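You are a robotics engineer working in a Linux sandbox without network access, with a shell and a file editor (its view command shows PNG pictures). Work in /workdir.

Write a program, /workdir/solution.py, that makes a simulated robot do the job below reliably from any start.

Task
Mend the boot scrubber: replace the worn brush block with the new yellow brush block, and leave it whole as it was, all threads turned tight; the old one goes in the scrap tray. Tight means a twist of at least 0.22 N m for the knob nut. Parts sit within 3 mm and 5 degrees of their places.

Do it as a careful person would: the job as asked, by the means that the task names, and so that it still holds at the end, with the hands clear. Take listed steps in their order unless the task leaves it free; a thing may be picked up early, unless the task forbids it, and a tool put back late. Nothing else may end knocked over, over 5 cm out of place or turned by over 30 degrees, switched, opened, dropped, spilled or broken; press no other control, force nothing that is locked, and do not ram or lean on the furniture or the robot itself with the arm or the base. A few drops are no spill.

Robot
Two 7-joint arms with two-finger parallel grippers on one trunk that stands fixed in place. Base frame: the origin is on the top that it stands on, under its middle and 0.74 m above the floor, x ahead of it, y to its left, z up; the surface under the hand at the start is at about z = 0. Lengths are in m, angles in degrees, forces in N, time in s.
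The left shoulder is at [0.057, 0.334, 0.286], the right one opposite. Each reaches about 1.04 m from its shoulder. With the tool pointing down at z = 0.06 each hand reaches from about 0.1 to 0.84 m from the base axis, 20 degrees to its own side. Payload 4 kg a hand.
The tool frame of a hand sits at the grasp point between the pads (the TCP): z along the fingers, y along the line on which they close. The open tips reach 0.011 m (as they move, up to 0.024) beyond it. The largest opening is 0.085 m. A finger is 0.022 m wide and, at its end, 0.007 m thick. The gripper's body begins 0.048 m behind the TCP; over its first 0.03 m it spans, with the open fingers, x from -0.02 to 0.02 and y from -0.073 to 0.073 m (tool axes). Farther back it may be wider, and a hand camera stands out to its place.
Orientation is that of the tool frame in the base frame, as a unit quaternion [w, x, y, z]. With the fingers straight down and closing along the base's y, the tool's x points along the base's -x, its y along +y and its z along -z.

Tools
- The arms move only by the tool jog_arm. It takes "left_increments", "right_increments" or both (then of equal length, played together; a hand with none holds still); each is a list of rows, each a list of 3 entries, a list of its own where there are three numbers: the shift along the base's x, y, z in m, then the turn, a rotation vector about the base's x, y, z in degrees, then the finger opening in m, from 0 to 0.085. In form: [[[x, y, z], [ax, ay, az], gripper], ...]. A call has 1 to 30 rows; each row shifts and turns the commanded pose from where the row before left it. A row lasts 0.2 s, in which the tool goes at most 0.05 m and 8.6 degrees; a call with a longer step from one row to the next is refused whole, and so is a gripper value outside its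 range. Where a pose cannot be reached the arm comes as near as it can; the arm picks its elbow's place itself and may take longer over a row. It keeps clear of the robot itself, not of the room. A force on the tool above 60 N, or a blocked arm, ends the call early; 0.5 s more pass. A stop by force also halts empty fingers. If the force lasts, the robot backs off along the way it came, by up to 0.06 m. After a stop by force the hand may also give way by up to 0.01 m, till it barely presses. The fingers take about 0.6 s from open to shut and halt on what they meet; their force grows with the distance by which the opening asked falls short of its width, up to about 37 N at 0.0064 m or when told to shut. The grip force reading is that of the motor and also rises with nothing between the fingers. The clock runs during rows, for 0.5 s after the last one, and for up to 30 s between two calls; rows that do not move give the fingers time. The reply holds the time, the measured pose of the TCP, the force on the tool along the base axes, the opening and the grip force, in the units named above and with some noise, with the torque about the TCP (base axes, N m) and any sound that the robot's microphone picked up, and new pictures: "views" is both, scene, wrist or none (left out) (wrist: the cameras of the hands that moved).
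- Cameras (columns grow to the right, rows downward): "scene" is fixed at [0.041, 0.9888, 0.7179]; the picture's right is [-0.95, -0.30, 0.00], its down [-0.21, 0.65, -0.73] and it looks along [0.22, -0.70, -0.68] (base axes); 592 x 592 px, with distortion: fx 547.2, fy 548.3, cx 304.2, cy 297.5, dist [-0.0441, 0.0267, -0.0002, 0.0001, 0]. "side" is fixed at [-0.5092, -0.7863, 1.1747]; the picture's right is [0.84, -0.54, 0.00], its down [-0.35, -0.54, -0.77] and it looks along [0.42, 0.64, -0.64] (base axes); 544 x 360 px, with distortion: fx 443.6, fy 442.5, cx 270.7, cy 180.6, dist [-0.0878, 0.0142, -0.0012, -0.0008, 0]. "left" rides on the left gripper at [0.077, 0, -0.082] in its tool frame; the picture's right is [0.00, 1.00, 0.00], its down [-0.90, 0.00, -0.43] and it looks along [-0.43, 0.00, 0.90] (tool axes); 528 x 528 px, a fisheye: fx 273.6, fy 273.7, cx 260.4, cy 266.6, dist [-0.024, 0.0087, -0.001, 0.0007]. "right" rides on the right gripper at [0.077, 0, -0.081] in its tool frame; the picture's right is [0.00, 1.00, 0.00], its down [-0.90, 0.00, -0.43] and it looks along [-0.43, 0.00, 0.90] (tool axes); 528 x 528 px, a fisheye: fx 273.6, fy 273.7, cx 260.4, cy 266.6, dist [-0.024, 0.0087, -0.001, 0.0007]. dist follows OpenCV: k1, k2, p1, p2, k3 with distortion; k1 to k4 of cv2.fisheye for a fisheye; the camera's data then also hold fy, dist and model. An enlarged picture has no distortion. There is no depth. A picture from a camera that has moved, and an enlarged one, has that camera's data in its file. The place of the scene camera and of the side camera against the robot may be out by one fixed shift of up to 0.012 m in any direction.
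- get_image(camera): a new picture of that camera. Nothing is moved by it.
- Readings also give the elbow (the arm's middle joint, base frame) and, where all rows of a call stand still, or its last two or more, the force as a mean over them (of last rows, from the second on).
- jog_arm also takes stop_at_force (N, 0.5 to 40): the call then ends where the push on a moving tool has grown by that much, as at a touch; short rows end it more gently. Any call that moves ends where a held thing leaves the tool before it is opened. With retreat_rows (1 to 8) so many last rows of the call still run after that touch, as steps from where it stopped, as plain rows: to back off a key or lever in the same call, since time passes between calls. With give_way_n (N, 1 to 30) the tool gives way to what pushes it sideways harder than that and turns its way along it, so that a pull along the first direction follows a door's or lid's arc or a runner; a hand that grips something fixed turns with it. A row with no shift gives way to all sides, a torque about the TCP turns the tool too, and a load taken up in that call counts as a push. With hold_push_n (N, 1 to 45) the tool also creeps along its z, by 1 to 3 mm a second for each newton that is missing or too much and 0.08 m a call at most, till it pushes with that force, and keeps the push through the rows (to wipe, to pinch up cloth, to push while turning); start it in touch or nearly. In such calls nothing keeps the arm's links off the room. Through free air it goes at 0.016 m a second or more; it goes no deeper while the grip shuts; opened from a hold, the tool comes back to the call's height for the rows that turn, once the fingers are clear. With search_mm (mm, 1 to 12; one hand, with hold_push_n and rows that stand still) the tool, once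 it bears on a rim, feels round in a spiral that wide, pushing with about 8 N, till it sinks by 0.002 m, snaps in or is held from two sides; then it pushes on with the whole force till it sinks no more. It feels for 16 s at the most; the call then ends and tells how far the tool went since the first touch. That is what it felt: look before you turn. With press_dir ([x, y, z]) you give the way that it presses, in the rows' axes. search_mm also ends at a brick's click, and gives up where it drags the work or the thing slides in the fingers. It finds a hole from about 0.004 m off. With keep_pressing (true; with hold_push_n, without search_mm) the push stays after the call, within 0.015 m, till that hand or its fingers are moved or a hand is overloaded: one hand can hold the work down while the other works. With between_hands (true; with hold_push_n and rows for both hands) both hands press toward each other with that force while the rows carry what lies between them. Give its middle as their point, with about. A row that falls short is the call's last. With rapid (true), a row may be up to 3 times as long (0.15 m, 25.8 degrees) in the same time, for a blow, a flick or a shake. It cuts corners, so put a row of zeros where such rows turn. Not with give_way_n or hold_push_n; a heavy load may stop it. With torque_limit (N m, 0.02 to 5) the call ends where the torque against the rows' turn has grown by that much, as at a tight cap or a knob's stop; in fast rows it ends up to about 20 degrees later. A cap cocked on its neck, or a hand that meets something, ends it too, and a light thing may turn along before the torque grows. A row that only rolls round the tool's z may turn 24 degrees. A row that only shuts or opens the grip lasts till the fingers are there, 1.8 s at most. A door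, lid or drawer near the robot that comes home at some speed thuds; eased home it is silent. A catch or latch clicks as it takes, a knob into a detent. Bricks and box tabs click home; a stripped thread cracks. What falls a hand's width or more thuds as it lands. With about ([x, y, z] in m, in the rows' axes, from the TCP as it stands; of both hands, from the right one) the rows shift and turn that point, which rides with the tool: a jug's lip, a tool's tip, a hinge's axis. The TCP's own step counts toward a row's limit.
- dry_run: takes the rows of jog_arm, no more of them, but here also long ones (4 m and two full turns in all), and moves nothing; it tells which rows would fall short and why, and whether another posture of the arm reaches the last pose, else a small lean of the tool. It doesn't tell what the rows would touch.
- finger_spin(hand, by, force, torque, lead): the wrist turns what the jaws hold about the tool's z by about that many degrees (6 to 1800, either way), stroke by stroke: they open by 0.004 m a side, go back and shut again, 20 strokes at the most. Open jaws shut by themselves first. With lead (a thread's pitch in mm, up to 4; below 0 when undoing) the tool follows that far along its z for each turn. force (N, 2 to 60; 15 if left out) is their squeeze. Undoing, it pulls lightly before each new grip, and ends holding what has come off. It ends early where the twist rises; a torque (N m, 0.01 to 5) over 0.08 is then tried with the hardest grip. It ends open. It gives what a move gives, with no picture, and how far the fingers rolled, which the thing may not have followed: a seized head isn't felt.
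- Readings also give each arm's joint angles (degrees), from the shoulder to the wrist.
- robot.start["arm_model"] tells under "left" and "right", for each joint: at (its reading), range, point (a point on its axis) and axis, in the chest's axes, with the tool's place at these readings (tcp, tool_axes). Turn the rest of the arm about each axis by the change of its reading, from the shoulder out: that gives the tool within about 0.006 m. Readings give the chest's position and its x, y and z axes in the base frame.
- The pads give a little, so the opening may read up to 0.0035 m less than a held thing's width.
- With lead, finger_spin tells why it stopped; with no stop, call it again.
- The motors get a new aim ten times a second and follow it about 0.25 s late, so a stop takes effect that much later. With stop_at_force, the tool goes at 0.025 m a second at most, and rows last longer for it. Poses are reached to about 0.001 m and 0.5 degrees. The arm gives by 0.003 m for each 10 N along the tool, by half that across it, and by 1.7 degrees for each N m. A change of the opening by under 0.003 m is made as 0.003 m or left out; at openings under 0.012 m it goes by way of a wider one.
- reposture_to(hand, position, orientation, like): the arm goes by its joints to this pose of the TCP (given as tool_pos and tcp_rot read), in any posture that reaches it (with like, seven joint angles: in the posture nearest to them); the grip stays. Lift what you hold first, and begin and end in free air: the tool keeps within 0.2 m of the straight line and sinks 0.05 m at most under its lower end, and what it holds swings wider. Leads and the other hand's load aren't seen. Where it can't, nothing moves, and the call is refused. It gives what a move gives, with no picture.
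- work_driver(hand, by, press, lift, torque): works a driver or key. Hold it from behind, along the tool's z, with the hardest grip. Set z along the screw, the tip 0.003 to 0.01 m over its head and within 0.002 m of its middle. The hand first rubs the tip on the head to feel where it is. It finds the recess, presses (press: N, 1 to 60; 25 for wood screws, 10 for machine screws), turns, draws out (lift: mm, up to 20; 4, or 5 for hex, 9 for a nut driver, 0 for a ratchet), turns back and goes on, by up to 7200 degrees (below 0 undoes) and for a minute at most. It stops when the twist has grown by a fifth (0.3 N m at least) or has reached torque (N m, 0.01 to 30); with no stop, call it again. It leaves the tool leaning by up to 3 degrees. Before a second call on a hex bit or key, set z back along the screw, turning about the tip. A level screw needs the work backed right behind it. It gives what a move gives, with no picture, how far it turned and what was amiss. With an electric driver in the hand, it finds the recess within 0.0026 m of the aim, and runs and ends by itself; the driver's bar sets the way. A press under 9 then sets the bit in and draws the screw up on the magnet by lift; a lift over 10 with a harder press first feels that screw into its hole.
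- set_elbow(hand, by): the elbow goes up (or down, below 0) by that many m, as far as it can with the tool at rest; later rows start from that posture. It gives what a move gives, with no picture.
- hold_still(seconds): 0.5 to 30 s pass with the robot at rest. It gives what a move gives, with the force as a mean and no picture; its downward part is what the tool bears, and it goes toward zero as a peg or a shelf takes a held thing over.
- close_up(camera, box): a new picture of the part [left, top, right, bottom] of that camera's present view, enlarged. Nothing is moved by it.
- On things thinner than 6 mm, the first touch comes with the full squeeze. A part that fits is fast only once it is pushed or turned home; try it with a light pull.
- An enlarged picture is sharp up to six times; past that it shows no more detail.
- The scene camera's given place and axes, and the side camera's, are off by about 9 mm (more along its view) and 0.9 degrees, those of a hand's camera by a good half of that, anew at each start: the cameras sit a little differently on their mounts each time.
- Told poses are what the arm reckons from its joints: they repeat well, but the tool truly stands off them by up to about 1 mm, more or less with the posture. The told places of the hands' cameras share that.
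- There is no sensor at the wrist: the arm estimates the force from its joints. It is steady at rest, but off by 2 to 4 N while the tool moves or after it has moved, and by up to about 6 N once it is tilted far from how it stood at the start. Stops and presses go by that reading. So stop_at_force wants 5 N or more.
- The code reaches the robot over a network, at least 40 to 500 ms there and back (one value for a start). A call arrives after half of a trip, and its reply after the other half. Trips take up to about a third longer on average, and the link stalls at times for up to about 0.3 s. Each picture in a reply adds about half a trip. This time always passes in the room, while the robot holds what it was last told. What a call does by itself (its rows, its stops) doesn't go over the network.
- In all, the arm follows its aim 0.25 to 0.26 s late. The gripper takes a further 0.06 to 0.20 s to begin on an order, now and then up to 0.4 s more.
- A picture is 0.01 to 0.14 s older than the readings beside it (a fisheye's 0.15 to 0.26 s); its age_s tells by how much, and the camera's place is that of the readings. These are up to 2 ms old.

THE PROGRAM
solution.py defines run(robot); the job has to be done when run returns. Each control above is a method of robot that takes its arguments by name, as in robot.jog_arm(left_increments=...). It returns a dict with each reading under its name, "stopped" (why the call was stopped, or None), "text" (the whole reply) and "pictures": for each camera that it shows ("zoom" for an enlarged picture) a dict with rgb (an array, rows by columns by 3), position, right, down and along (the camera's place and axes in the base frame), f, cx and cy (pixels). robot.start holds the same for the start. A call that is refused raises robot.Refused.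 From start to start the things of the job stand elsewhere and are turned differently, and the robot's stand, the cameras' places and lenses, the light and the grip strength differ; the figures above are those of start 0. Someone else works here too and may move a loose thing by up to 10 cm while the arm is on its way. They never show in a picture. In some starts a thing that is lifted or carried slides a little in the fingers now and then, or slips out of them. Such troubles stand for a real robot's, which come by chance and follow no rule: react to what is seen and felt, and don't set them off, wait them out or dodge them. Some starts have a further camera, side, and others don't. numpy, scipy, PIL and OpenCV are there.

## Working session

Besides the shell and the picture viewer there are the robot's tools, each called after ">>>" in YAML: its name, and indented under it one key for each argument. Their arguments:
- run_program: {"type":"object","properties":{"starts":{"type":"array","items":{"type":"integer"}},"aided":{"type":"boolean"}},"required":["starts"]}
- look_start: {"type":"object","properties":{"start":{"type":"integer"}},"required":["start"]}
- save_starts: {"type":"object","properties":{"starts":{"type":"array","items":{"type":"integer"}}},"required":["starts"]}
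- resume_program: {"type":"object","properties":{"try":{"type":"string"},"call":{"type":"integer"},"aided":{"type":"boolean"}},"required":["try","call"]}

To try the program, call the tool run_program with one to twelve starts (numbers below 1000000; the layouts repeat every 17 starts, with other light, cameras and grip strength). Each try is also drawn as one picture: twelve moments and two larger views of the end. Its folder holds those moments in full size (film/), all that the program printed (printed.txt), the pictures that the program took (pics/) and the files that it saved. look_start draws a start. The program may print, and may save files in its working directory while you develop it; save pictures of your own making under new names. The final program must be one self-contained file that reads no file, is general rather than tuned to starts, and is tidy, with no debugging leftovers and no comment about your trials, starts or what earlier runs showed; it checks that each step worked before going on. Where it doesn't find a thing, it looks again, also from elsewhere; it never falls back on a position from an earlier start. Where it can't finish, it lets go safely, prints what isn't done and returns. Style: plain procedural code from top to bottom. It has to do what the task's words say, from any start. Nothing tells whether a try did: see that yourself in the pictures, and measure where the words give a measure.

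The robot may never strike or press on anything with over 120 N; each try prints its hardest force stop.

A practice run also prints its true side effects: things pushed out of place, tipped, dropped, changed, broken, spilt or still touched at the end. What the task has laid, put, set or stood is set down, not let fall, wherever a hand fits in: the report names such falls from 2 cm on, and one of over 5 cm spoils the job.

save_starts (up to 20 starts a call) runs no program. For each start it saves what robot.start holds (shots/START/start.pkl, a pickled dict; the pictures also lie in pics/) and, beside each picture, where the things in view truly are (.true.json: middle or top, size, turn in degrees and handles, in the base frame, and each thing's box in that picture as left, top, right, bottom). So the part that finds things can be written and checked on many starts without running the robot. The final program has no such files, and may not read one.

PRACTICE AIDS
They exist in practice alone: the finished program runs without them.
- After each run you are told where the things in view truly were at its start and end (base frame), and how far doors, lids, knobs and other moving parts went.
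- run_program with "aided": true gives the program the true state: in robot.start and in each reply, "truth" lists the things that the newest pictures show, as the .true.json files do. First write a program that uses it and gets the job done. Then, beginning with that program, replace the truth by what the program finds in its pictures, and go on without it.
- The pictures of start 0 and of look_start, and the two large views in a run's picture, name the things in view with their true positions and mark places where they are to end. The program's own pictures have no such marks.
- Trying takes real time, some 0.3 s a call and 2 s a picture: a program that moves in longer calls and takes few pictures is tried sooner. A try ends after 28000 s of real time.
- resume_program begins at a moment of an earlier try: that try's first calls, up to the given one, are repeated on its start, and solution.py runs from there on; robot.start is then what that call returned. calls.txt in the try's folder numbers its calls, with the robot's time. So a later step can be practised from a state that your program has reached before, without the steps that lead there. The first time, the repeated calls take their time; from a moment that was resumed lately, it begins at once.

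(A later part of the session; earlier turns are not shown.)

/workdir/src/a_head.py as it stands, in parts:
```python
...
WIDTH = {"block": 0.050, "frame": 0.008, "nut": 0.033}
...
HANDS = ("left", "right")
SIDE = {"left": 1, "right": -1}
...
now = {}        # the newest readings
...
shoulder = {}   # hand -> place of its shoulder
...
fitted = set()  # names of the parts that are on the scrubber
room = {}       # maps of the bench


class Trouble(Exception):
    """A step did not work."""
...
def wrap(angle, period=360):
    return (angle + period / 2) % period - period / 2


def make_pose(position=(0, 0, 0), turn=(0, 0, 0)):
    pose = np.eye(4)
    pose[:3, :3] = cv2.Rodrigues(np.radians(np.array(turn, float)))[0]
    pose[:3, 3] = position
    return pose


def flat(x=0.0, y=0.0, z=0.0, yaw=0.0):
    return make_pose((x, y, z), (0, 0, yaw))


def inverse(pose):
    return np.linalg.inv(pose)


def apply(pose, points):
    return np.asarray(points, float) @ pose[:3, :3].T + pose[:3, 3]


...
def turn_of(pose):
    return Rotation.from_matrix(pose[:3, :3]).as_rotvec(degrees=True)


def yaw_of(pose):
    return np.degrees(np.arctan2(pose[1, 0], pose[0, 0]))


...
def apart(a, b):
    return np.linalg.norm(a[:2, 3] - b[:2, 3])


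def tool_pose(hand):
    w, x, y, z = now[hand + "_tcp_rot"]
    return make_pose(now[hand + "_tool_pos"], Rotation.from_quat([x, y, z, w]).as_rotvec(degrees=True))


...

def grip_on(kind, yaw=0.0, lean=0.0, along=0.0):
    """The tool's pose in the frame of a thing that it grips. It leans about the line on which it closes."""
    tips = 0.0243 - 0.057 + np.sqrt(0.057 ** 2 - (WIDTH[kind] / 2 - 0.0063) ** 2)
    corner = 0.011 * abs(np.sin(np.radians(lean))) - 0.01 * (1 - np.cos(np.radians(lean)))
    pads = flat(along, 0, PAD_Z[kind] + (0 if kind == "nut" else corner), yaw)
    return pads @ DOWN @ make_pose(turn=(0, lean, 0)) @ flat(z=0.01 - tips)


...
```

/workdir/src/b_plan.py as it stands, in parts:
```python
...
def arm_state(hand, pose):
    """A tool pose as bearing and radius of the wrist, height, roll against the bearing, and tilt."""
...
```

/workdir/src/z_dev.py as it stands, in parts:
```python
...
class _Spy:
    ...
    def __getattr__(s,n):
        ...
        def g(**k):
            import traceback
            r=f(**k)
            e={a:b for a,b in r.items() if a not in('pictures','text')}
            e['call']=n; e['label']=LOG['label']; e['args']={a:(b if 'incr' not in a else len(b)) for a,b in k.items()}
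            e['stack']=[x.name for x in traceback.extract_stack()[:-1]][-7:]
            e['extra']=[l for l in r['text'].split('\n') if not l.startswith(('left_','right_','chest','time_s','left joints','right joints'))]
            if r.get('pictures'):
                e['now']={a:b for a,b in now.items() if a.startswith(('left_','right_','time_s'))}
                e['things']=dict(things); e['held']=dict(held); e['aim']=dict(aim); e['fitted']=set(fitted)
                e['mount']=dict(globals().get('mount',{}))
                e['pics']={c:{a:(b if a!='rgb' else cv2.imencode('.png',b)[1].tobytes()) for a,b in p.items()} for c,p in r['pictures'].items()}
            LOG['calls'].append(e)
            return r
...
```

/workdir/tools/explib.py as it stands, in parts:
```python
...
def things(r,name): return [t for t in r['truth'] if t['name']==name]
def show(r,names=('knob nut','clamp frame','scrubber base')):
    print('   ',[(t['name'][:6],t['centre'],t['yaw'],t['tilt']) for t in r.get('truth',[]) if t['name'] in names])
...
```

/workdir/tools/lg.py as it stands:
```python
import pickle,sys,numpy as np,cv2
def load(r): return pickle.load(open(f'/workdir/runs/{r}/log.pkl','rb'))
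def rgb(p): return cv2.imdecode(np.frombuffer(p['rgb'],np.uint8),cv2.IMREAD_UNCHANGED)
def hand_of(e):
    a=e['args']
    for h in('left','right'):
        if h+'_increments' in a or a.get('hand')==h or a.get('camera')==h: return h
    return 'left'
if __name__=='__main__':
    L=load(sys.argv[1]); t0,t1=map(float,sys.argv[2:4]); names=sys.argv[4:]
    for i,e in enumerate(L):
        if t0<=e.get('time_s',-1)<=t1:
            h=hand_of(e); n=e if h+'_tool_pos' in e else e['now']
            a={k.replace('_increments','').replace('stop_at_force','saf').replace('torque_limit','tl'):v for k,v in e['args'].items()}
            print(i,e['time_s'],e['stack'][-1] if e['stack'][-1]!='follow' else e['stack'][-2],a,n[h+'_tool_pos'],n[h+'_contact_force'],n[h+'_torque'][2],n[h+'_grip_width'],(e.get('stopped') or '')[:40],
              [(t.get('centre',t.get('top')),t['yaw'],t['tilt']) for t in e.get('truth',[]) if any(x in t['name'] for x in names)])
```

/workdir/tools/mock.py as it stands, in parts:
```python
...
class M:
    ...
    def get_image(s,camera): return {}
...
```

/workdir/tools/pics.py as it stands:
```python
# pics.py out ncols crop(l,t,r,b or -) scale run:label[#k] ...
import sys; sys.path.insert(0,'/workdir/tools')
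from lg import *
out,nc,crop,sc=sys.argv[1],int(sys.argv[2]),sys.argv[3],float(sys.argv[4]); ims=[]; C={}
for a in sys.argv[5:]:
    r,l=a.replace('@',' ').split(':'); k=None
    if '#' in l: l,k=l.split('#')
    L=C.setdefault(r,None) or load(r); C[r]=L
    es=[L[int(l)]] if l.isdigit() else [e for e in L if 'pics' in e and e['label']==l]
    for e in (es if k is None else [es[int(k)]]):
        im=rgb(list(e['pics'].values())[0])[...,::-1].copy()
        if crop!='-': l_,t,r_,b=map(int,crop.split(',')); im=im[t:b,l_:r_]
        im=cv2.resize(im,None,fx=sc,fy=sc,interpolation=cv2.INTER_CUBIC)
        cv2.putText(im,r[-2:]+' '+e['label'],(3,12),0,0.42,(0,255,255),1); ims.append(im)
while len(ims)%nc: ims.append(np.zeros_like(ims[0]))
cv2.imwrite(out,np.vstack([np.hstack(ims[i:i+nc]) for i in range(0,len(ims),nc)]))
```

View /workdir/view/a.png

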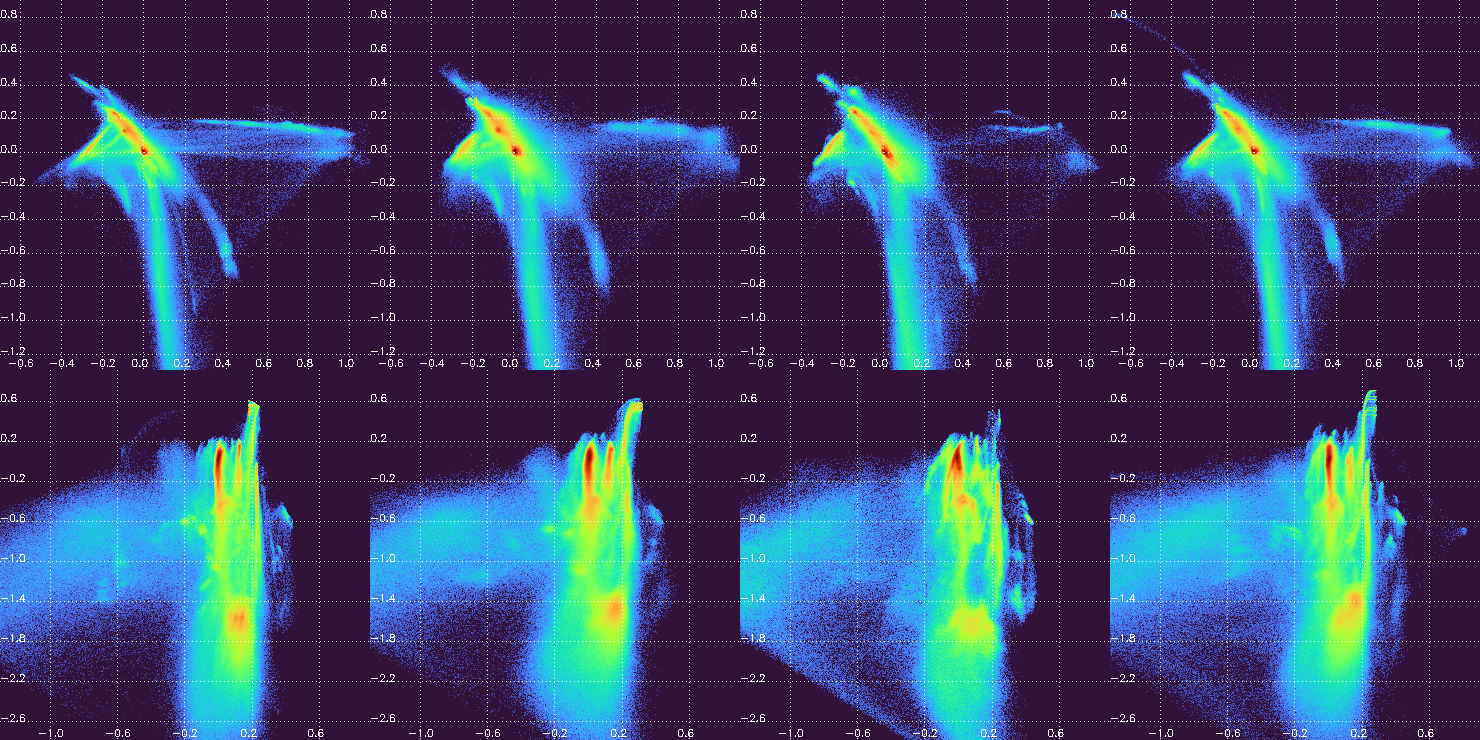

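```bash
cd /workdir && cat > src/d_see.py <<'EOF'
# ---------------------------------------------------------------- pictures

def make_view(hand, picture):
    told = np.eye(4)
    told[:3] = np.transpose([picture[key] for key in ("right", "down", "along", "position")])
    return {"hand": hand, "told": told, "tool": tool_pose(hand), "opening": now[hand + "_grip_width"],
            "focal": np.array([picture["f"], picture["fy"]]), "middle": np.array([picture["cx"], picture["cy"]]),
            "dist": np.array(picture["dist"]), "rgb": np.float32(picture["rgb"])}


def look(robot, hand):
    return make_view(hand, robot.get_image(camera=hand)["pictures"][hand])


def camera_pose(view):
    return view["told"] @ mount[view["hand"]]


def project(view, points, camera=None):
    """The pixels at which points show in a fisheye picture."""
    local = apply(inverse(camera_pose(view) if camera is None else camera), points)
    radius = np.hypot(local[..., 0], local[..., 1]) + 1e-12
    angle = np.minimum(np.arctan2(radius, local[..., 2]), 1.5)
    bent = angle * (1 + sum(k * angle ** (2 * power) for power, k in enumerate(view["dist"], 1)))
    return local[..., :2] * (bent / radius)[..., None] * view["focal"] + view["middle"]


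def sample(image, pixels):
    """The values of an image at a grid of pixels; 0 outside it."""
    return cv2.remap(np.float32(image), np.float32(pixels), None, cv2.INTER_LINEAR)


def clear_of_hand(view):
    """Which pixels lie in the fisheye's circle and are not hidden by the gripper."""
    hidden = np.ones(view["rgb"].shape[:2], np.uint8)
    cv2.circle(hidden, np.int32(view["middle"]).tolist(), int(view["focal"][0]), 0, -1)
    half, tips = view["opening"] / 2, finger_tips(view["opening"])
    for side in (-1, 1):
        pad = box((-0.014, 0.014), (side * (half - 0.001), side * (half + 0.011)), (tips - 0.04, tips + 0.002))
        link = box((-0.02, 0.02), (side * (half + 0.003), side * (half + 0.034)), (tips - 0.06, tips - 0.034))
        body = box((-0.022, 0.022), (side * half, side * 0.073), (-0.08, -0.055))
        for solid in (np.vstack([pad, link]), np.vstack([link, body])):
            cv2.fillConvexPoly(hidden, cv2.convexHull(np.int32(project(view, apply(view["tool"], solid)))), 1)
    return hidden == 0


def chroma(view):
    """Red and blue against green, and green itself, as logarithms."""
    levels = np.log(cv2.GaussianBlur(view["rgb"], (0, 0), 1.0) + 4)
    return levels[..., 0] - levels[..., 1], levels[..., 2] - levels[..., 1], levels[..., 1]


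def learn_bench_colour(view):
    """All colours are judged against the commonest one on the bench between the two arms."""
    pixels = project(view, grid(np.arange(-0.1, 0.26, 0.003), np.arange(-0.26, 0.26, 0.003)))
    seen = sample(clear_of_hand(view), pixels) > 0.9
    tones = np.stack([sample(layer, pixels)[seen] for layer in chroma(view)], -1)
    centre = max(tones[::50], key=lambda tone: (np.abs(tones - tone) < [0.015, 0.02, 0.25]).all(1).sum())
    bench_colour[view["hand"]] = np.median(tones[(np.abs(tones - centre) < [0.03, 0.04, 0.3]).all(1)], 0)


def colour(view, name):
    """The mask of the pixels that have a colour."""
    if name not in view:
        red, blue, light = (layer - bench for layer, bench in zip(chroma(view), bench_colour[view["hand"]]))
        green, clear = -red - 0.7 * blue, clear_of_hand(view)
        masks = {"bench": (np.abs(red) < 0.045) & (np.abs(blue) < 0.06) & (light > -0.9),
                 "green": (green > 0.06) & (red < -0.12) & (blue > -0.15) & (light < 0),
                 "red": (red > 0.28) & (blue > -0.15) & (light > -2.6),
                 "yellow": (blue < -0.35) & (red > -0.03) & (red < 0.27) & (light > -1.7),
                 "wood": (np.abs(red - 0.03) < 0.09) & (np.abs(blue + 0.1) < 0.18) & (light > -1.5),
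                 "grey": (blue > 0.1) & (blue < 0.55) & (np.abs(green) < 0.06) & (light > -1.3),
                 "blue": blue > 0.5, "dark": light < -0.7, "clear": True}
        view.update({key: mask & clear for key, mask in masks.items()})
    return view[name]


def from_above(views, name, points):
    """For a grid of points, the share of the pictures in which each has a colour, and how well it is seen."""
    total, weights = 0, 0
    for view in views:
        pixels, ray = project(view, points), camera_pose(view)[:3, 3] - points
        steepness = (ray[..., 2] / np.linalg.norm(ray, axis=-1)) ** 4
        total += steepness * sample(colour(view, name), pixels)
        weights += steepness * sample(colour(view, "clear"), pixels)
    return total / (weights + 1e-3), weights


# ---------------------------------------------------------------- fitting outlines

def outline(view, pose, solids):
    """Points on the silhouettes of convex solids: in their own frame, as pixels, and the outward normals there."""
    points, tangents = [], []
    for solid in solids:
        rays = apply(pose, solid) - camera_pose(view)[:3, 3]
        ring = solid[cv2.convexHull(np.float32(rays[:, :2] / rays[:, 2:]), returnPoints=False).ravel()]
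        for start, end in zip(ring, np.roll(ring, -1, 0)):
            count = int(np.linalg.norm(end - start) / 0.002) + 1
            points += [start + (end - start) * (k + 0.5) / count for k in range(count)]
            tangents += [(end - start) / np.linalg.norm(end - start)] * count
    points = np.array(points)
    pixels = project(view, apply(pose, points))
    along = project(view, apply(pose, points + 1e-4 * np.array(tangents))) - pixels
    normals = along[:, ::-1] * [-1, 1] / (np.linalg.norm(along, axis=1, keepdims=True) + 1e-12)
    return points, pixels, normals


def edges(view, pose, model, reach):
    """The picture's edges near a model's outline: model points, edge pixels, normals, and how many were in sight."""
    found, in_sight = [], 0
    for inside, outside, solids in model:
        points, pixels, normals = outline(view, pose, solids)
        steps = np.arange(-reach - 2.5, reach + 2.6, 0.5)
        lines = pixels[:, None] + steps[:, None] * normals[:, None]
        shades, clear = sample(view["rgb"], lines), sample(colour(view, "clear"), lines) > 0.5
        within = sample(colour(view, inside), lines) > 0.5
        beyond = sample(colour(view, outside), lines) > 0.5 if outside else clear & ~within
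        slope = np.linalg.norm(shades[:, 4:] - shades[:, :-4], axis=2)
        before, peak, after = slope[:, 2:-4], slope[:, 3:-3], slope[:, 4:-2]
        merit = peak * (within[:, :-10] & beyond[:, 10:] & (peak >= before) & (peak > after))
        best = np.arange(len(points)), (merit * (1 - 0.5 * np.abs(steps[5:-5]) / reach)).argmax(1)
        good = merit[best] > 6
        bend = np.minimum(before - 2 * peak + after, -1e-6)
        shift = steps[5:-5][best[1]] + 0.25 * ((before - after) / bend)[best]
        found.append((points[good], (pixels + shift[:, None] * normals)[good], normals[good]))
        in_sight += clear[:, len(steps) // 2 + 5].sum()
    return (*(np.vstack(part) for part in zip(*found)), in_sight)


def fit(model, pose, views, freedom, mount_freedom=(0,) * 6, reaches=(12, 8, 4, 2)):
    """Move a model till its outline lies on the pictures' edges.

    A freedom gives the likely shifts and turns along and about the thing's own axes; 0 holds one fixed.
    With mount_freedom the camera's mount is corrected as well.
    Returns the pose and the share of the outline in sight that met an edge.
    """
    spread, values = np.array([*freedom, *mount_freedom], float), np.zeros(12)
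    hand, free = views[0]["hand"], spread > 0
    first_pose, first_mount = pose, mount[hand]

    def unpack(scaled):
        values[free] = scaled * spread[free]
        return first_pose @ make_pose(values[:3], values[3:6]), first_mount @ make_pose(values[6:9], values[9:])

    def misses(scaled):
        thing, fix = unpack(scaled)
        return np.concatenate([
            ((project(view, apply(thing, points), view["told"] @ fix if view["hand"] == hand else None) - pixels)
             * normals).sum(1) for view, (points, pixels, normals, _) in zip(views, matches)])

    scaled = np.zeros(free.sum())
    for reach in reaches:
        matches = [edges(view, pose, model, reach) for view in views]
        scaled = least_squares(lambda x: np.concatenate([misses(x), 0.5 * x]), scaled,
                               loss="soft_l1" if reach > 5 else "cauchy", f_scale=0.5, max_nfev=15).x
        pose, mount[hand] = unpack(scaled)
    return pose, (np.abs(misses(scaled)) < 1.5).sum() / max(1, sum(match[3] for match in matches))


EOF
python3 - <<'EOF'
import re
p='/workdir/src/a_head.py'; s=open(p).read()
s=s.replace('''    tips = 0.0243 - 0.057 + np.sqrt(0.057 ** 2 - (WIDTH[kind] / 2 - 0.0063) ** 2)
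''','').replace("flat(z=0.01 - tips)","flat(z=0.01 - finger_tips(WIDTH[kind]))")
s=s.replace('''def grip_on(''','''def finger_tips(opening):
    """How far the finger tips reach beyond the TCP."""
    return np.sqrt(0.057 ** 2 - (opening / 2 - 0.0063) ** 2) - 0.0327


def grip_on(''')
s=s.replace('''def tool_pose(hand):''','''def box(xs, ys, zs):
    return np.array(list(itertools.product(xs, ys, zs)), float)


def drum(radius, zs):
    return np.array([(radius * np.cos(a), radius * np.sin(a), z) for a in np.radians(range(0, 360, 6)) for z in zs])


def grid(xs, ys, z=0.0):
    return np.stack([*np.meshgrid(xs, ys, indexing="ij"), np.full((len(xs), len(ys)), z)], -1)


def tool_pose(hand):''')
s=s.replace('''room = {}       # maps of the bench
''','''room = {}       # maps of the bench
mount = {}      # hand -> correction of its camera's told pose
bench_colour = {}   # hand -> the bench's colour in its camera
''')
open(p,'w').write(s)
EOF
cat > tools/off.py <<'EOF'
# offline use of the vision code on logged pictures
import sys; sys.path.insert(0,'/workdir/tools')
from lg import *
import glob
for f in sorted(glob.glob('/workdir/src/[a-w]_*.py')): exec(compile(open(f).read(),f,'exec'),globals())
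np.set_printoptions(suppress=True,precision=2,linewidth=170)
def views_of(run):
    L=load(run); V=[]
    for h in HANDS: mount[h]=np.eye(4); shoulder[h]=np.array([0.06,0.33*SIDE[h],0.2858])
    for i,e in enumerate(L):
        if 'pics' in e:
            h=hand_of(e); now.update(e['now']); p=dict(e['pics'][h]); p['rgb']=rgb(p)
            v=make_view(h,p); v['rgb']=p['rgb'] if False else v['rgb']; v.update(label=e['label'],truth=e.get('truth'),things=e['things'],held=e['held'],i=i,t=now['time_s'],stack=e['stack'],logmount=e.get('mount'),fitted=e['fitted']); V.append(v)
    for h in HANDS: learn_bench_colour(min([v for v in V if v['hand']==h][:5],key=lambda v:np.linalg.norm(v['tool'][:2,3]-[0.2,0])))
    return V
def forget(V):
    for v in V:
        for k in ('bench','green','red','yellow','wood','grey','blue','dark','clear','brass'): v.pop(k,None)
def true_of(v,label,near,h):
    c=[t for t in v['truth'] if t['name']==label]
    if not c: return None
    t=min(c,key=lambda t:np.linalg.norm(np.array(t.get('centre',t.get('top'))[:2])-near[:2,3])); c=t.get('centre',t.get('top'))
    return flat(c[0],c[1],c[2]-h/2 if h else 0,yaw_of(near)+wrap(t['yaw']-yaw_of(near),180))
def draw(v,items,sc=2,crop=None,reach=3):
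    im=cv2.resize(np.uint8(v['rgb'][...,::-1]),None,fx=sc,fy=sc,interpolation=cv2.INTER_CUBIC); allp=[]
    for model,pose in items:
        for ins,out,solids in model:
            _,px,n=outline(v,pose,solids); allp.append(px)
            for p in px: cv2.circle(im,np.int32((p+.5)*sc).tolist(),0,(255,255,0),-1)
        if reach:
          for p in edges(v,pose,model,reach)[1]: cv2.circle(im,np.int32((p+.5)*sc).tolist(),0,(255,0,255),-1)
    if crop:
        c=np.clip(np.vstack(allp),0,527); c=(c.min(0)+c.max(0))/2*sc
        im=cv2.getRectSubPix(im,crop,(float(int(c[0]))+.5,float(int(c[1]))+.5))
    cv2.putText(im,str(v.get('i'))+' '+v.get('label',''),(3,12),0,0.42,(0,255,255),1)
    return im
def classes(v):
    im=np.uint8(v['rgb'][...,::-1]*0.5)
    for n,c in (('wood',(0,90,160)),('bench',(140,180,210)),('grey',(255,255,255)),('green',(0,200,0)),('red',(0,0,255)),('yellow',(0,255,255)),('blue',(255,0,0))): im[colour(v,n)]=c
    im[~colour(v,'clear')]+=np.uint8([60,0,60])
    return im
def sheet(ims,nc,out='/workdir/view/a.png',sc=1):
    ims=[cv2.resize(i,None,fx=sc,fy=sc,interpolation=cv2.INTER_AREA) for i in ims]
    while len(ims)%nc: ims.append(np.zeros_like(ims[0]))
    cv2.imwrite(out,np.vstack([np.hstack(ims[i:i+nc]) for i in range(0,len(ims),nc)]))
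EOF
cat > /tmp/t.py <<'EOF'
exec(open('/workdir/tools/off.py').read())
ims=[]
for s,labs in ((22,['survey#2','high frame#1','held near new block#0','held hover first nut#1']),(18,['survey#6','held near frame#0','low first nut#0','after worn block#0']),(25,['survey#1','high worn block#0','high new block#0','held near new block#0'])):
    V=views_of(f'007_start{s}'); print(bench_colour)
    for l in labs:
        l,k=l.split('#'); ims.append(classes([v for v in V if v['label']==l][int(k)]))
sheet(ims,4,sc=0.72)
EOF
python3 /tmp/t.py
```

```text
{'left': array([ 0.25, -0.35,  4.9 ], dtype=float32), 'right': array([ 0.19, -0.3 ,  4.82], dtype=float32)}
{'left': array([ 0.09, -0.18,  4.97], dtype=float32), 'right': array([ 0.17, -0.26,  4.87], dtype=float32)}
{'left': array([ 0.19, -0.28,  4.94], dtype=float32), 'right': array([ 0.17, -0.28,  4.94], dtype=float32)}
```

View /workdir/view/a.png

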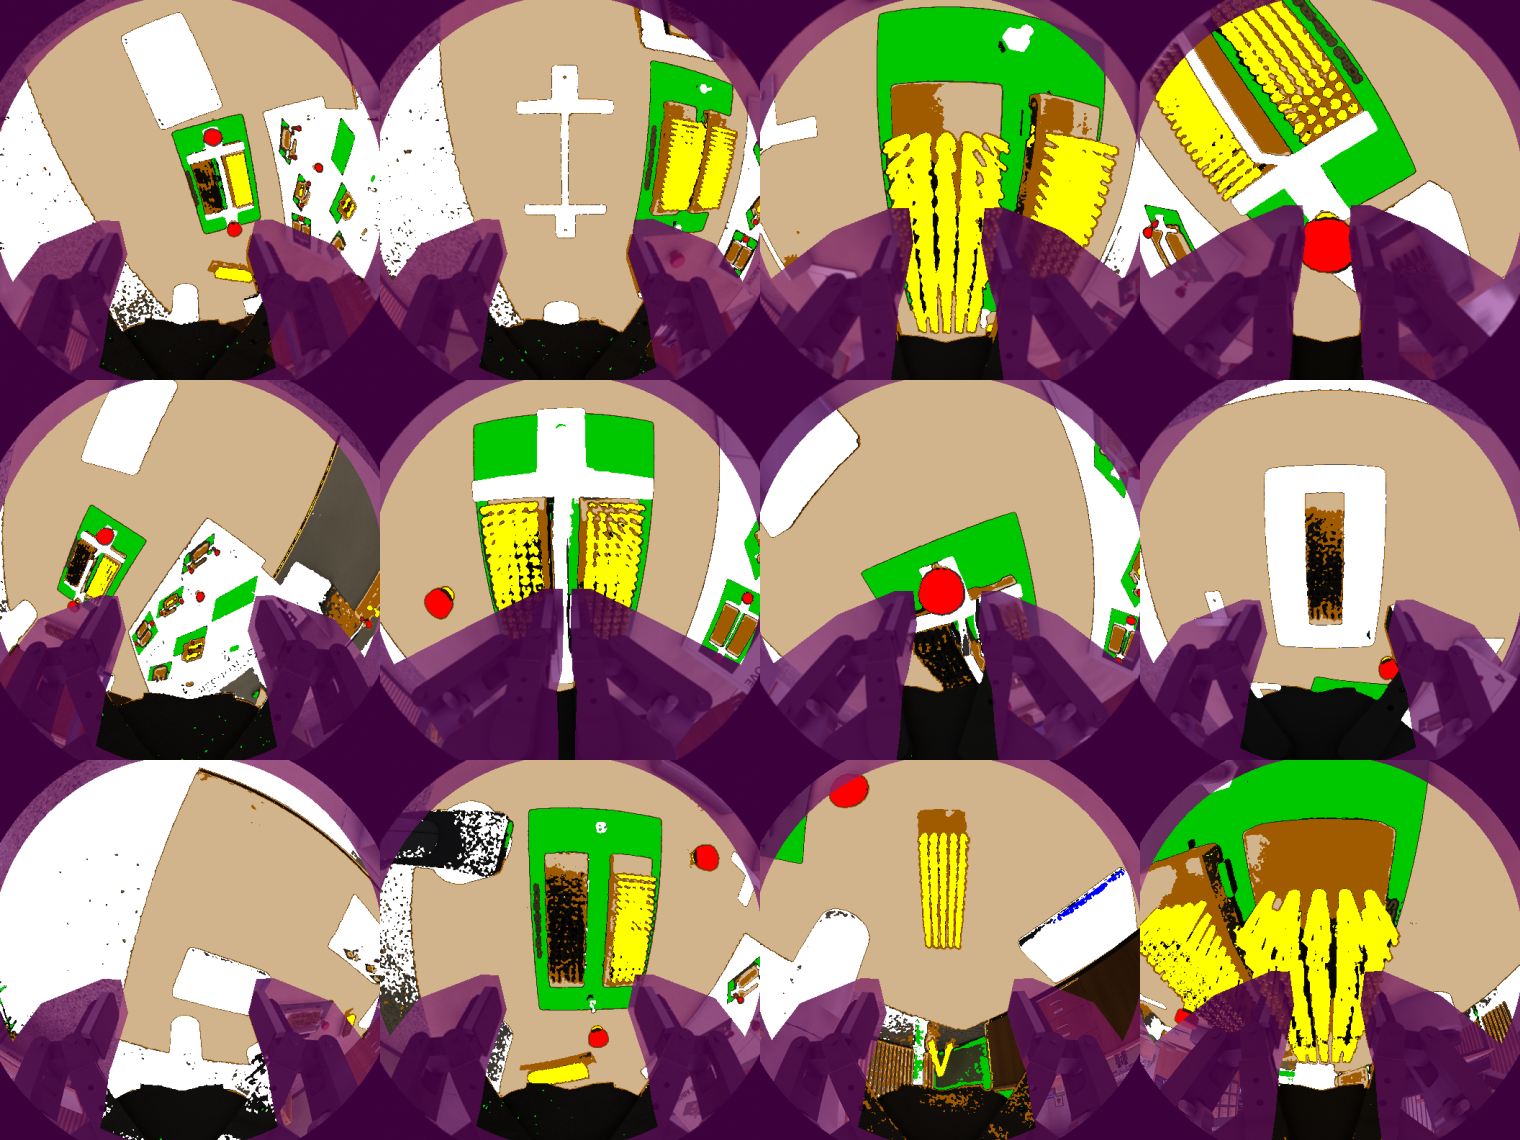

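```bash
cd /workdir && python3 - <<'EOF'
p='/workdir/src/d_see.py'; s=open(p).read()
s=s.replace('int(view["focal"][0]), 0, -1)','int(1.04 * view["focal"][0]), 0, -1)\n    hidden[int(view["middle"][1] + 0.53 * view["focal"][1]):] = 1')
s=s.replace('''link = box((-0.02, 0.02), (side * (half + 0.003), side * (half + 0.034)), (tips - 0.06, tips - 0.034))''','''link = box((-0.02, 0.02), (side * (half + 0.003), side * (half + 0.034)), (tips - 0.06, tips - 0.045))''')
open(p,'w').write(s)
EOF
cat > /tmp/t.py <<'EOF'
exec(open('/workdir/tools/off.py').read())
import time
PL=[('green','bench',[box((-.15,.15),(-.085,.085),(0,.007))])]
M={}
for s in (18,22,24,25,30):
    V=views_of(f'007_start{s}')
    base=[v for v in V if 'base' in v['things']][0]['things']['base']
    for h in HANDS:
        C=[v for v in V if v['hand']==h and v['t']<66 and v['label'].split()[0] in('survey','high','low')]
        t0=time.time()
        p,q=fit(PL,base,C,(.01,.01,0,0,0,3),(.004,.004,.004,.5,.5,.5),reaches=(14,10,6,4,2))
        print(s,h,len(C),'q%.2f'%q,'mount',mount[h][:3,3]*1000,turn_of(mount[h]),'base err',(p-base)[:2,3]*1000,round(yaw_of(p)-yaw_of(base),2),'%.1fs'%(time.time()-t0))
        E=[]
        for v in V:
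            if v['hand']!=h or v['label']=='survey': continue
            t=true_of(v,'scrubber base',base,0)
            if t is None or apart(v['tool'],t)>0.2: continue
            p,q=fit(PL,t,[v],(.004,.004,0,0,0,1),reaches=(8,4,2)); n=len(edges(v,p,PL,2)[0]); forget([v])
            E.append([*((p-t)[:2,3]*1000),wrap(yaw_of(p)-yaw_of(t)),q,n])
        if E: E=np.array(E); print('     ',len(E),'med',np.median(E,0),'sd',E.std(0))
    M[s]=dict(mount)
pickle.dump(M,open('/tmp/mounts.pkl','wb'))
EOF
python3 /tmp/t.py
```

```text
18 left 4 q0.72 mount [  6.78  -1.32 -10.52] [-0.26 -0.51 -0.03] base err [1.43 0.09] 0.12 0.3s
      32 med [  2.46  -2.11  -0.36   0.77 212.5 ] sd [ 1.54  1.52  0.22  0.13 90.39]
18 right 4 q0.65 mount [-1.33  2.11  0.57] [-0.14  0.17 -0.59] base err [-0.61  1.53] 0.12 0.2s
      4 med [  2.36  -0.16  -0.44   0.73 186.5 ] sd [ 0.14  0.2   0.1   0.12 97.86]
22 left 4 q0.71 mount [ -0.44  -8.33 -10.19] [-0.38  0.45 -0.8 ] base err [5.63 0.37] 0.38 0.3s
      21 med [  5.16   1.02   0.39   0.77 237.  ] sd [ 2.63  2.75  0.07  0.12 80.21]
22 right 6 q0.61 mount [-2.26 -6.21  0.68] [-0.41  0.24 -0.41] base err [-0.87  0.27] 0.34 0.4s
      13 med [  1.06  -0.45   0.47   0.57 154.  ] sd [ 1.62  1.8   0.09  0.12 77.06]
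24 left 4 q0.68 mount [ 1.68  5.21 -9.38] [-0.08  0.21 -0.27] base err [ 0.9  -1.09] 0.17 0.2s
      32 med [ -0.51  -0.04   0.24   0.77 180.  ] sd [ 1.15  0.83  0.1   0.12 91.53]
24 right 4 q0.72 mount [-3.81 -6.64  4.37] [-0.02  0.46  0.1 ] base err [-0.85  2.  ] 0.21 0.3s
      8 med [ -1.81   2.59   0.41   0.48 142.5 ] sd [  0.72   4.38   0.11   0.19 122.78]
25 left 4 q0.74 mount [ 4.44 -1.42 -0.81] [0.24 0.49 0.83] base err [-1.79 -1.13] -0.3 0.2s
      21 med [ -1.94  -1.38  -0.1    0.63 185.  ] sd [  2.17   4.49   0.06   0.21 101.61]
25 right 4 q0.71 mount [-2.4  -2.6   0.91] [-0.09  0.65  0.29] base err [2.46 1.74] -0.38 0.2s
      19 med [ -1.13   0.5   -0.11   0.67 188.  ] sd [ 1.85  0.73  0.15  0.13 88.6 ]
30 left 4 q0.74 mount [-0.07 -5.05 -7.18] [-0.53 -0.18  0.19] base err [ 2.63 -2.51] 0.01 0.3s
      21 med [  3.05  -1.44   0.26   0.7  205.  ] sd [ 1.99  2.65  0.12  0.13 86.43]
30 right 4 q0.76 mount [7.45 1.6  0.92] [ 0.21 -0.37 -0.17] base err [3.82 1.58] -0.12 0.2s
      19 med [  1.83   4.49   0.21   0.85 212.  ] sd [ 1.86  4.06  0.05  0.15 89.04]
```

```bash
cd /workdir && cat > /tmp/t.py <<'EOF'
exec(open('/workdir/tools/off.py').read())
PL=[('green','bench',[box((-.15,.15),(-.085,.085),(0,.007))])]
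M=pickle.load(open('/tmp/mounts.pkl','rb'))
for s,h in ((18,'left'),(30,'right')):
    V=views_of(f'007_start{s}')
    base=[v for v in V if 'base' in v['things']][0]['things']['base']
    print(s,h)
    for v in V:
        if v['hand']!=h: continue
        t=true_of(v,'scrubber base',base,0)
        if t is None or apart(v['told'],t)>0.3: continue
        mount[h]=M[s][h]
        p,q=fit(PL,t,[v],(.01,.01,.01,2,2,2),reaches=(14,10,6,4,2)); pts,px,n,_=edges(v,p,PL,2); forget([v])
        sides=[(abs(pts[:,0]-a)<1e-4).sum() for a in(-.15,.15)]+[(abs(pts[:,1]-a)<1e-4).sum() for a in(-.085,.085)]
        if min(sides)<12: continue
        r=((project(v,apply(p,pts))-px)*n).sum(1)
        cam=t@inverse(p)@camera_pose(v)   # true camera
        d=cam[:3,3]-v['told'][:3,3]; w=turn_of(cam@inverse(v['told'])); Rt=v['tool'][:3,:3]
        print('%3d %-22s'%(v['i'],v['label']),arm_state(h,v['tool'])[:4].round(2),'tool d',(Rt.T@d*1000).round(1),'rot',(Rt.T@w).round(2),'rms %.2f'%np.sqrt(np.median(r**2)/.45))
EOF
python3 /tmp/t.py
```

```text
18 left
  8 survey                 [-22.04   0.56   0.37   0.02] tool d [ 4.9  3.2 -7.3] rot [ 0.06 -0.34  0.03] rms 0.13
 10 survey                 [-62.04   0.33   0.37   0.03] tool d [  3.2   5.5 -10.2] rot [0.21 0.07 0.02] rms 0.09
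 24 high first nut         [-35.24   0.51   0.2    0.44] tool d [ 2.3  2.3 -8.1] rot [ 0.04 -0.27 -0.11] rms 0.11
 88 high second nut        [-52.94   0.3    0.21   0.12] tool d [ 0.7  5.3 -9.6] rot [0.11 0.27 0.09] rms 0.12
142 held lifted second nut [-52.8    0.3    0.1  105.11] tool d [ 1.8  2.8 -9.3] rot [ 0.02  0.16 -0.25] rms 0.09
150 after second nut       [-20.05   0.32   0.17  52.57] tool d [ 2.8 -1.1 -8. ] rot [-0.36 -0.15 -0.27] rms 0.14
152 high frame             [-42.05   0.4    0.22  28.83] tool d [ 2.4  4.5 -9.3] rot [ 0.41 -0.01 -0.16] rms 0.14
171 high worn block        [-39.62   0.34   0.17  26.27] tool d [ 0.9  3.1 -9. ] rot [ 0.16  0.06 -0.2 ] rms 0.14
240 after frame            [-41.46   0.4    0.21  27.9 ] tool d [ 1.2  4.5 -8.8] rot [ 0.36  0.15 -0.26] rms 0.15
242 high second nut        [-20.07   0.32   0.18  49.87] tool d [ 2.2 -1.4 -7.6] rot [-0.37 -0.15 -0.38] rms 0.15
551 high first nut         [-34.98   0.61   0.21  49.23] tool d [ 5.8  1.6 -8.7] rot [ 0.05 -0.04 -0.27] rms 0.10
30 right
 19 survey                 [62.12  0.33  0.37 -0.02] tool d [-7.7  1.6  1.8] rot [0.18 0.65 0.31] rms 0.13
 92 high second nut        [66.86  0.57  0.21  0.05] tool d [-4.2  3.8 -0.7] rot [0.17 0.21 0.25] rms 0.12
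 94 low second nut         [66.79  0.57  0.1   0.12] tool d [-4.3  3.7 -0.1] rot [0.28 0.22 0.25] rms 0.12
154 after second nut       [61.73  0.42  0.17 65.3 ] tool d [-3.8  2.2  0.1] rot [0.14 0.09 0.26] rms 0.10
156 high frame             [ 55.48   0.61   0.22 -66.15] tool d [-4.2  6.   0.4] rot [0.62 0.09 0.24] rms 0.17
173 after frame            [ 44.16   0.39   0.18 -34.76] tool d [-15.5   6.1   0.3] rot [0.6  1.46 0.79] rms 0.12
248 high second nut        [61.86  0.42  0.18 58.23] tool d [-3.4  2.9 -0.3] rot [0.26 0.04 0.21] rms 0.12
```

```bash
cd /workdir && cat > /tmp/ba.py <<'EOF'
exec(open('/workdir/tools/off.py').read())
from scipy.sparse import lil_matrix
PL=[('green','bench',[box((-.15,.15),(-.085,.085),(0,.007))])]
M=pickle.load(open('/tmp/mounts.pkl','rb'))
OBS={}
for s in (18,22,24,25,30):
  V=views_of(f'007_start{s}')
  base=[v for v in V if 'base' in v['things']][0]['things']['base']
  for h in HANDS:
    O=[]
    for v in V:
        if v['hand']!=h: continue
        t=true_of(v,'scrubber base',base,0)
        if t is None or apart(v['told'],t)>0.4: continue
        mount[h]=M[s][h]
        p,q=fit(PL,t,[v],(.01,.01,.004,.5,.5,2),reaches=(14,10,6,4,2)); pts,px,n,_=edges(v,p,PL,2); forget([v])
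        r=((project(v,apply(p,pts))-px)*n).sum(1); k=abs(r)<0.6; pts,px,n=pts[k],px[k],n[k]
        sides=[(abs(pts[:,0]-a)<1e-4).sum() for a in(-.15,.15)]+[(abs(pts[:,1]-a)<1e-4).sum() for a in(-.085,.085)]
        if sorted(sides)[1]<12: continue
        O.append(({k:v[k] for k in('told','tool','focal','middle','dist','hand','label','i','t')},t,pts,px,n))
    OBS[s,h]=O
pickle.dump(OBS,open('/tmp/obs.pkl','wb'))
EOF
python3 /tmp/ba.py; cat > /tmp/t.py <<'EOF'
exec(open('/workdir/tools/off.py').read())
OBS=pickle.load(open('/tmp/obs.pkl','rb'))
for (s,h),O in OBS.items():
  if len(O)<10: continue
  for name,free in (('mount',[]),('+dims',[6,7,8]),('+lens',[9,10,11,12,13]),('all',[6,7,8,9,10,11,12,13])):
    F=list(range(6))+free
    def res(x,prior=True):
        g=np.zeros(14); g[F]=x[:len(F)]; b=x[len(F):].reshape(-1,3); fix=make_pose(g[:3]/1000,g[3:6]); out=[]
        for (v,t,pts,px,n),d in zip(O,b):
            w=dict(v); w['focal']=v['focal']*(1+g[9]/100)*[1,1+g[13]/100]; w['middle']=v['middle']+g[10:12]; w['dist']=v['dist']+[g[12]/100,0,0,0]
            P=pts*[1+g[6]/150,1+g[7]/85,1]
            out.append(((project(w,apply(t@flat(d[0]/1000,d[1]/1000,0,d[2]),P),v['told']@fix)-px)*n).sum(1)[::2]+g[8])
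        return np.concatenate(out+([0.3*b.ravel()] if prior else []))
    x=least_squares(res,np.zeros(len(F)+3*len(O)),max_nfev=8).x
    b=x[len(F):].reshape(-1,3)
    print(s,h,len(O),name,'rms %.3f'%res(x,False).std(),x[:len(F)],'base sd',b.std(0))
EOF
python3 /tmp/t.py
```

```text
18 left 37 mount rms 0.213 [ 3.18  1.87 -9.03  0.   -0.19  0.42] base sd [1.46 1.54 0.1 ]
18 left 37 +dims rms 0.198 [ 3.28  2.26 -8.85  0.12 -0.2   0.39  0.43  0.39 -0.43] base sd [1.39 1.42 0.1 ]
18 left 37 +lens rms 0.194 [ 3.31  1.7  -8.16  0.34 -0.15  0.34 -0.3   0.29 -1.42 -0.04 -0.01] base sd [1.44 1.45 0.12]
18 left 37 all rms 0.191 [ 3.6   0.94 -9.    0.09 -0.09  0.34 -0.99 -0.55 -0.25  0.99  0.56 -1.33 -0.68  0.1 ] base sd [0.89 0.91 0.11]
22 left 31 mount rms 0.247 [ 0.79 -3.33 -7.59 -0.29  0.4  -0.34] base sd [0.71 1.17 0.08]
22 left 31 +dims rms 0.227 [ 0.9  -3.17 -7.73 -0.22  0.39 -0.37  0.83  0.58 -0.55] base sd [0.78 1.18 0.09]
22 left 31 +lens rms 0.224 [ 0.86 -3.62 -6.81 -0.37 -0.01 -0.39 -0.33 -1.82  0.2  -0.1   0.13] base sd [0.74 1.16 0.08]
22 left 31 all rms 0.221 [ 1.07 -4.46 -7.62 -0.49  0.1  -0.36 -0.38 -0.26 -0.24  0.5  -1.26  0.2  -0.47  0.12] base sd [0.64 0.92 0.07]
22 right 14 mount rms 0.220 [ 1.28 -4.85  2.35 -0.09 -0.34 -0.06] base sd [1.02 0.83 0.05]
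22 right 14 +dims rms 0.203 [ 1.07 -5.    2.23 -0.09 -0.3  -0.05  0.7   0.48 -0.44] base sd [1.08 0.79 0.05]
22 right 14 +lens rms 0.206 [ 1.03 -4.95  3.01 -0.14 -0.35 -0.06 -0.17 -0.26  0.11 -0.08 -0.02] base sd [1.   0.8  0.07]
22 right 14 all rms 0.200 [ 0.95 -5.68  2.26 -0.17 -0.38 -0.04  0.27  0.13 -0.31  0.27 -0.43 -0.24 -0.26  0.01] base sd [0.91 0.87 0.05]
24 left 25 mount rms 0.161 [ 1.07  5.35 -9.69 -0.22  0.18 -0.07] base sd [0.59 0.46 0.09]
24 left 25 +dims rms 0.161 [ 1.05  5.33 -9.52 -0.22  0.18 -0.07 -0.23 -0.14  0.08] base sd [0.53 0.45 0.09]
24 left 25 +lens rms 0.159 [ 1.24  5.64 -9.6  -0.24  0.34 -0.06 -0.02  0.93  0.37  0.05 -0.07] base sd [0.6  0.47 0.08]
24 left 25 all rms 0.158 [  1.2    5.44 -10.17  -0.28   0.36  -0.06  -0.18   0.02  -0.15   0.35   0.99   0.38  -0.07  -0.  ] base sd [0.49 0.42 0.09]
25 left 18 mount rms 0.177 [ 3.07 -1.06 -1.05  0.23  0.33  0.9 ] base sd [0.69 0.71 0.07]
25 left 18 +dims rms 0.173 [ 2.9  -0.63 -1.52  0.27  0.37  0.86  0.4   0.41 -0.16] base sd [0.78 0.56 0.08]
25 left 18 +lens rms 0.173 [ 2.95 -1.32 -1.2   0.3   0.49  0.93  0.13  0.61 -0.62 -0.19 -0.04] base sd [0.74 0.72 0.07]
25 left 18 all rms 0.172 [ 2.82 -0.96 -1.31  0.34  0.53  0.89  0.3   0.29 -0.06 -0.06  0.64 -0.56 -0.06 -0.01] base sd [0.8  0.59 0.07]
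25 right 13 mount rms 0.207 [-0.8  -0.17  1.56  0.1   0.26  0.12] base sd [0.66 0.7  0.14]
25 right 13 +dims rms 0.201 [-0.77 -0.22  2.6   0.05  0.23  0.1  -1.   -0.75  0.31] base sd [0.57 0.46 0.14]
25 right 13 +lens rms 0.200 [-0.48  0.67  2.04  0.15  0.31  0.1  -0.22  0.55  0.58  0.25 -0.15] base sd [0.93 0.76 0.14]
25 right 13 all rms 0.197 [-0.74 -0.17  2.5  -0.07  0.31  0.11 -1.26 -0.93  0.26  0.39  0.47  0.49 -0.24 -0.08] base sd [0.53 0.37 0.15]
30 left 26 mount rms 0.237 [-0.9  -0.19 -5.01 -0.31 -0.24  0.42] base sd [1.01 1.17 0.08]
30 left 26 +dims rms 0.228 [-0.99  0.3  -4.77 -0.21 -0.23  0.44  0.3   0.29 -0.33] base sd [1.07 1.06 0.09]
30 left 26 +lens rms 0.223 [-1.21 -0.03 -4.09  0.17 -0.32  0.49 -0.21 -0.61 -2.15 -0.01 -0.12] base sd [1.07 1.29 0.09]
30 left 26 all rms 0.215 [-1.28 -0.89 -4.99 -0.   -0.22  0.4  -0.75 -0.48 -0.32  1.04 -0.14 -2.13 -0.61 -0.12] base sd [1.01 0.8  0.08]
30 right 19 mount rms 0.219 [ 3.24  3.93  1.74  0.14 -0.24 -0.07] base sd [0.57 0.6  0.03]
30 right 19 +dims rms 0.209 [ 3.27  3.91  1.92  0.16 -0.25 -0.08  0.13  0.14 -0.24] base sd [0.54 0.56 0.03]
30 right 19 +lens rms 0.207 [ 3.48  3.89  2.46  0.2  -0.17 -0.08 -0.31  0.55 -0.24  0.04  0.06] base sd [0.61 0.76 0.03]
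30 right 19 all rms 0.207 [ 3.49  3.39  2.02  0.17 -0.23 -0.05 -0.23 -0.12 -0.13  0.1   0.25 -0.48 -0.13  0.1 ] base sd [0.46 0.62 0.03]
```

```bash
cd /workdir && python3 tools/pics.py view/a.png 1 110,290,420,400 5 007_start18:high@second@nut#1 007_start22:high@frame#1
```

```text
(no output)
```

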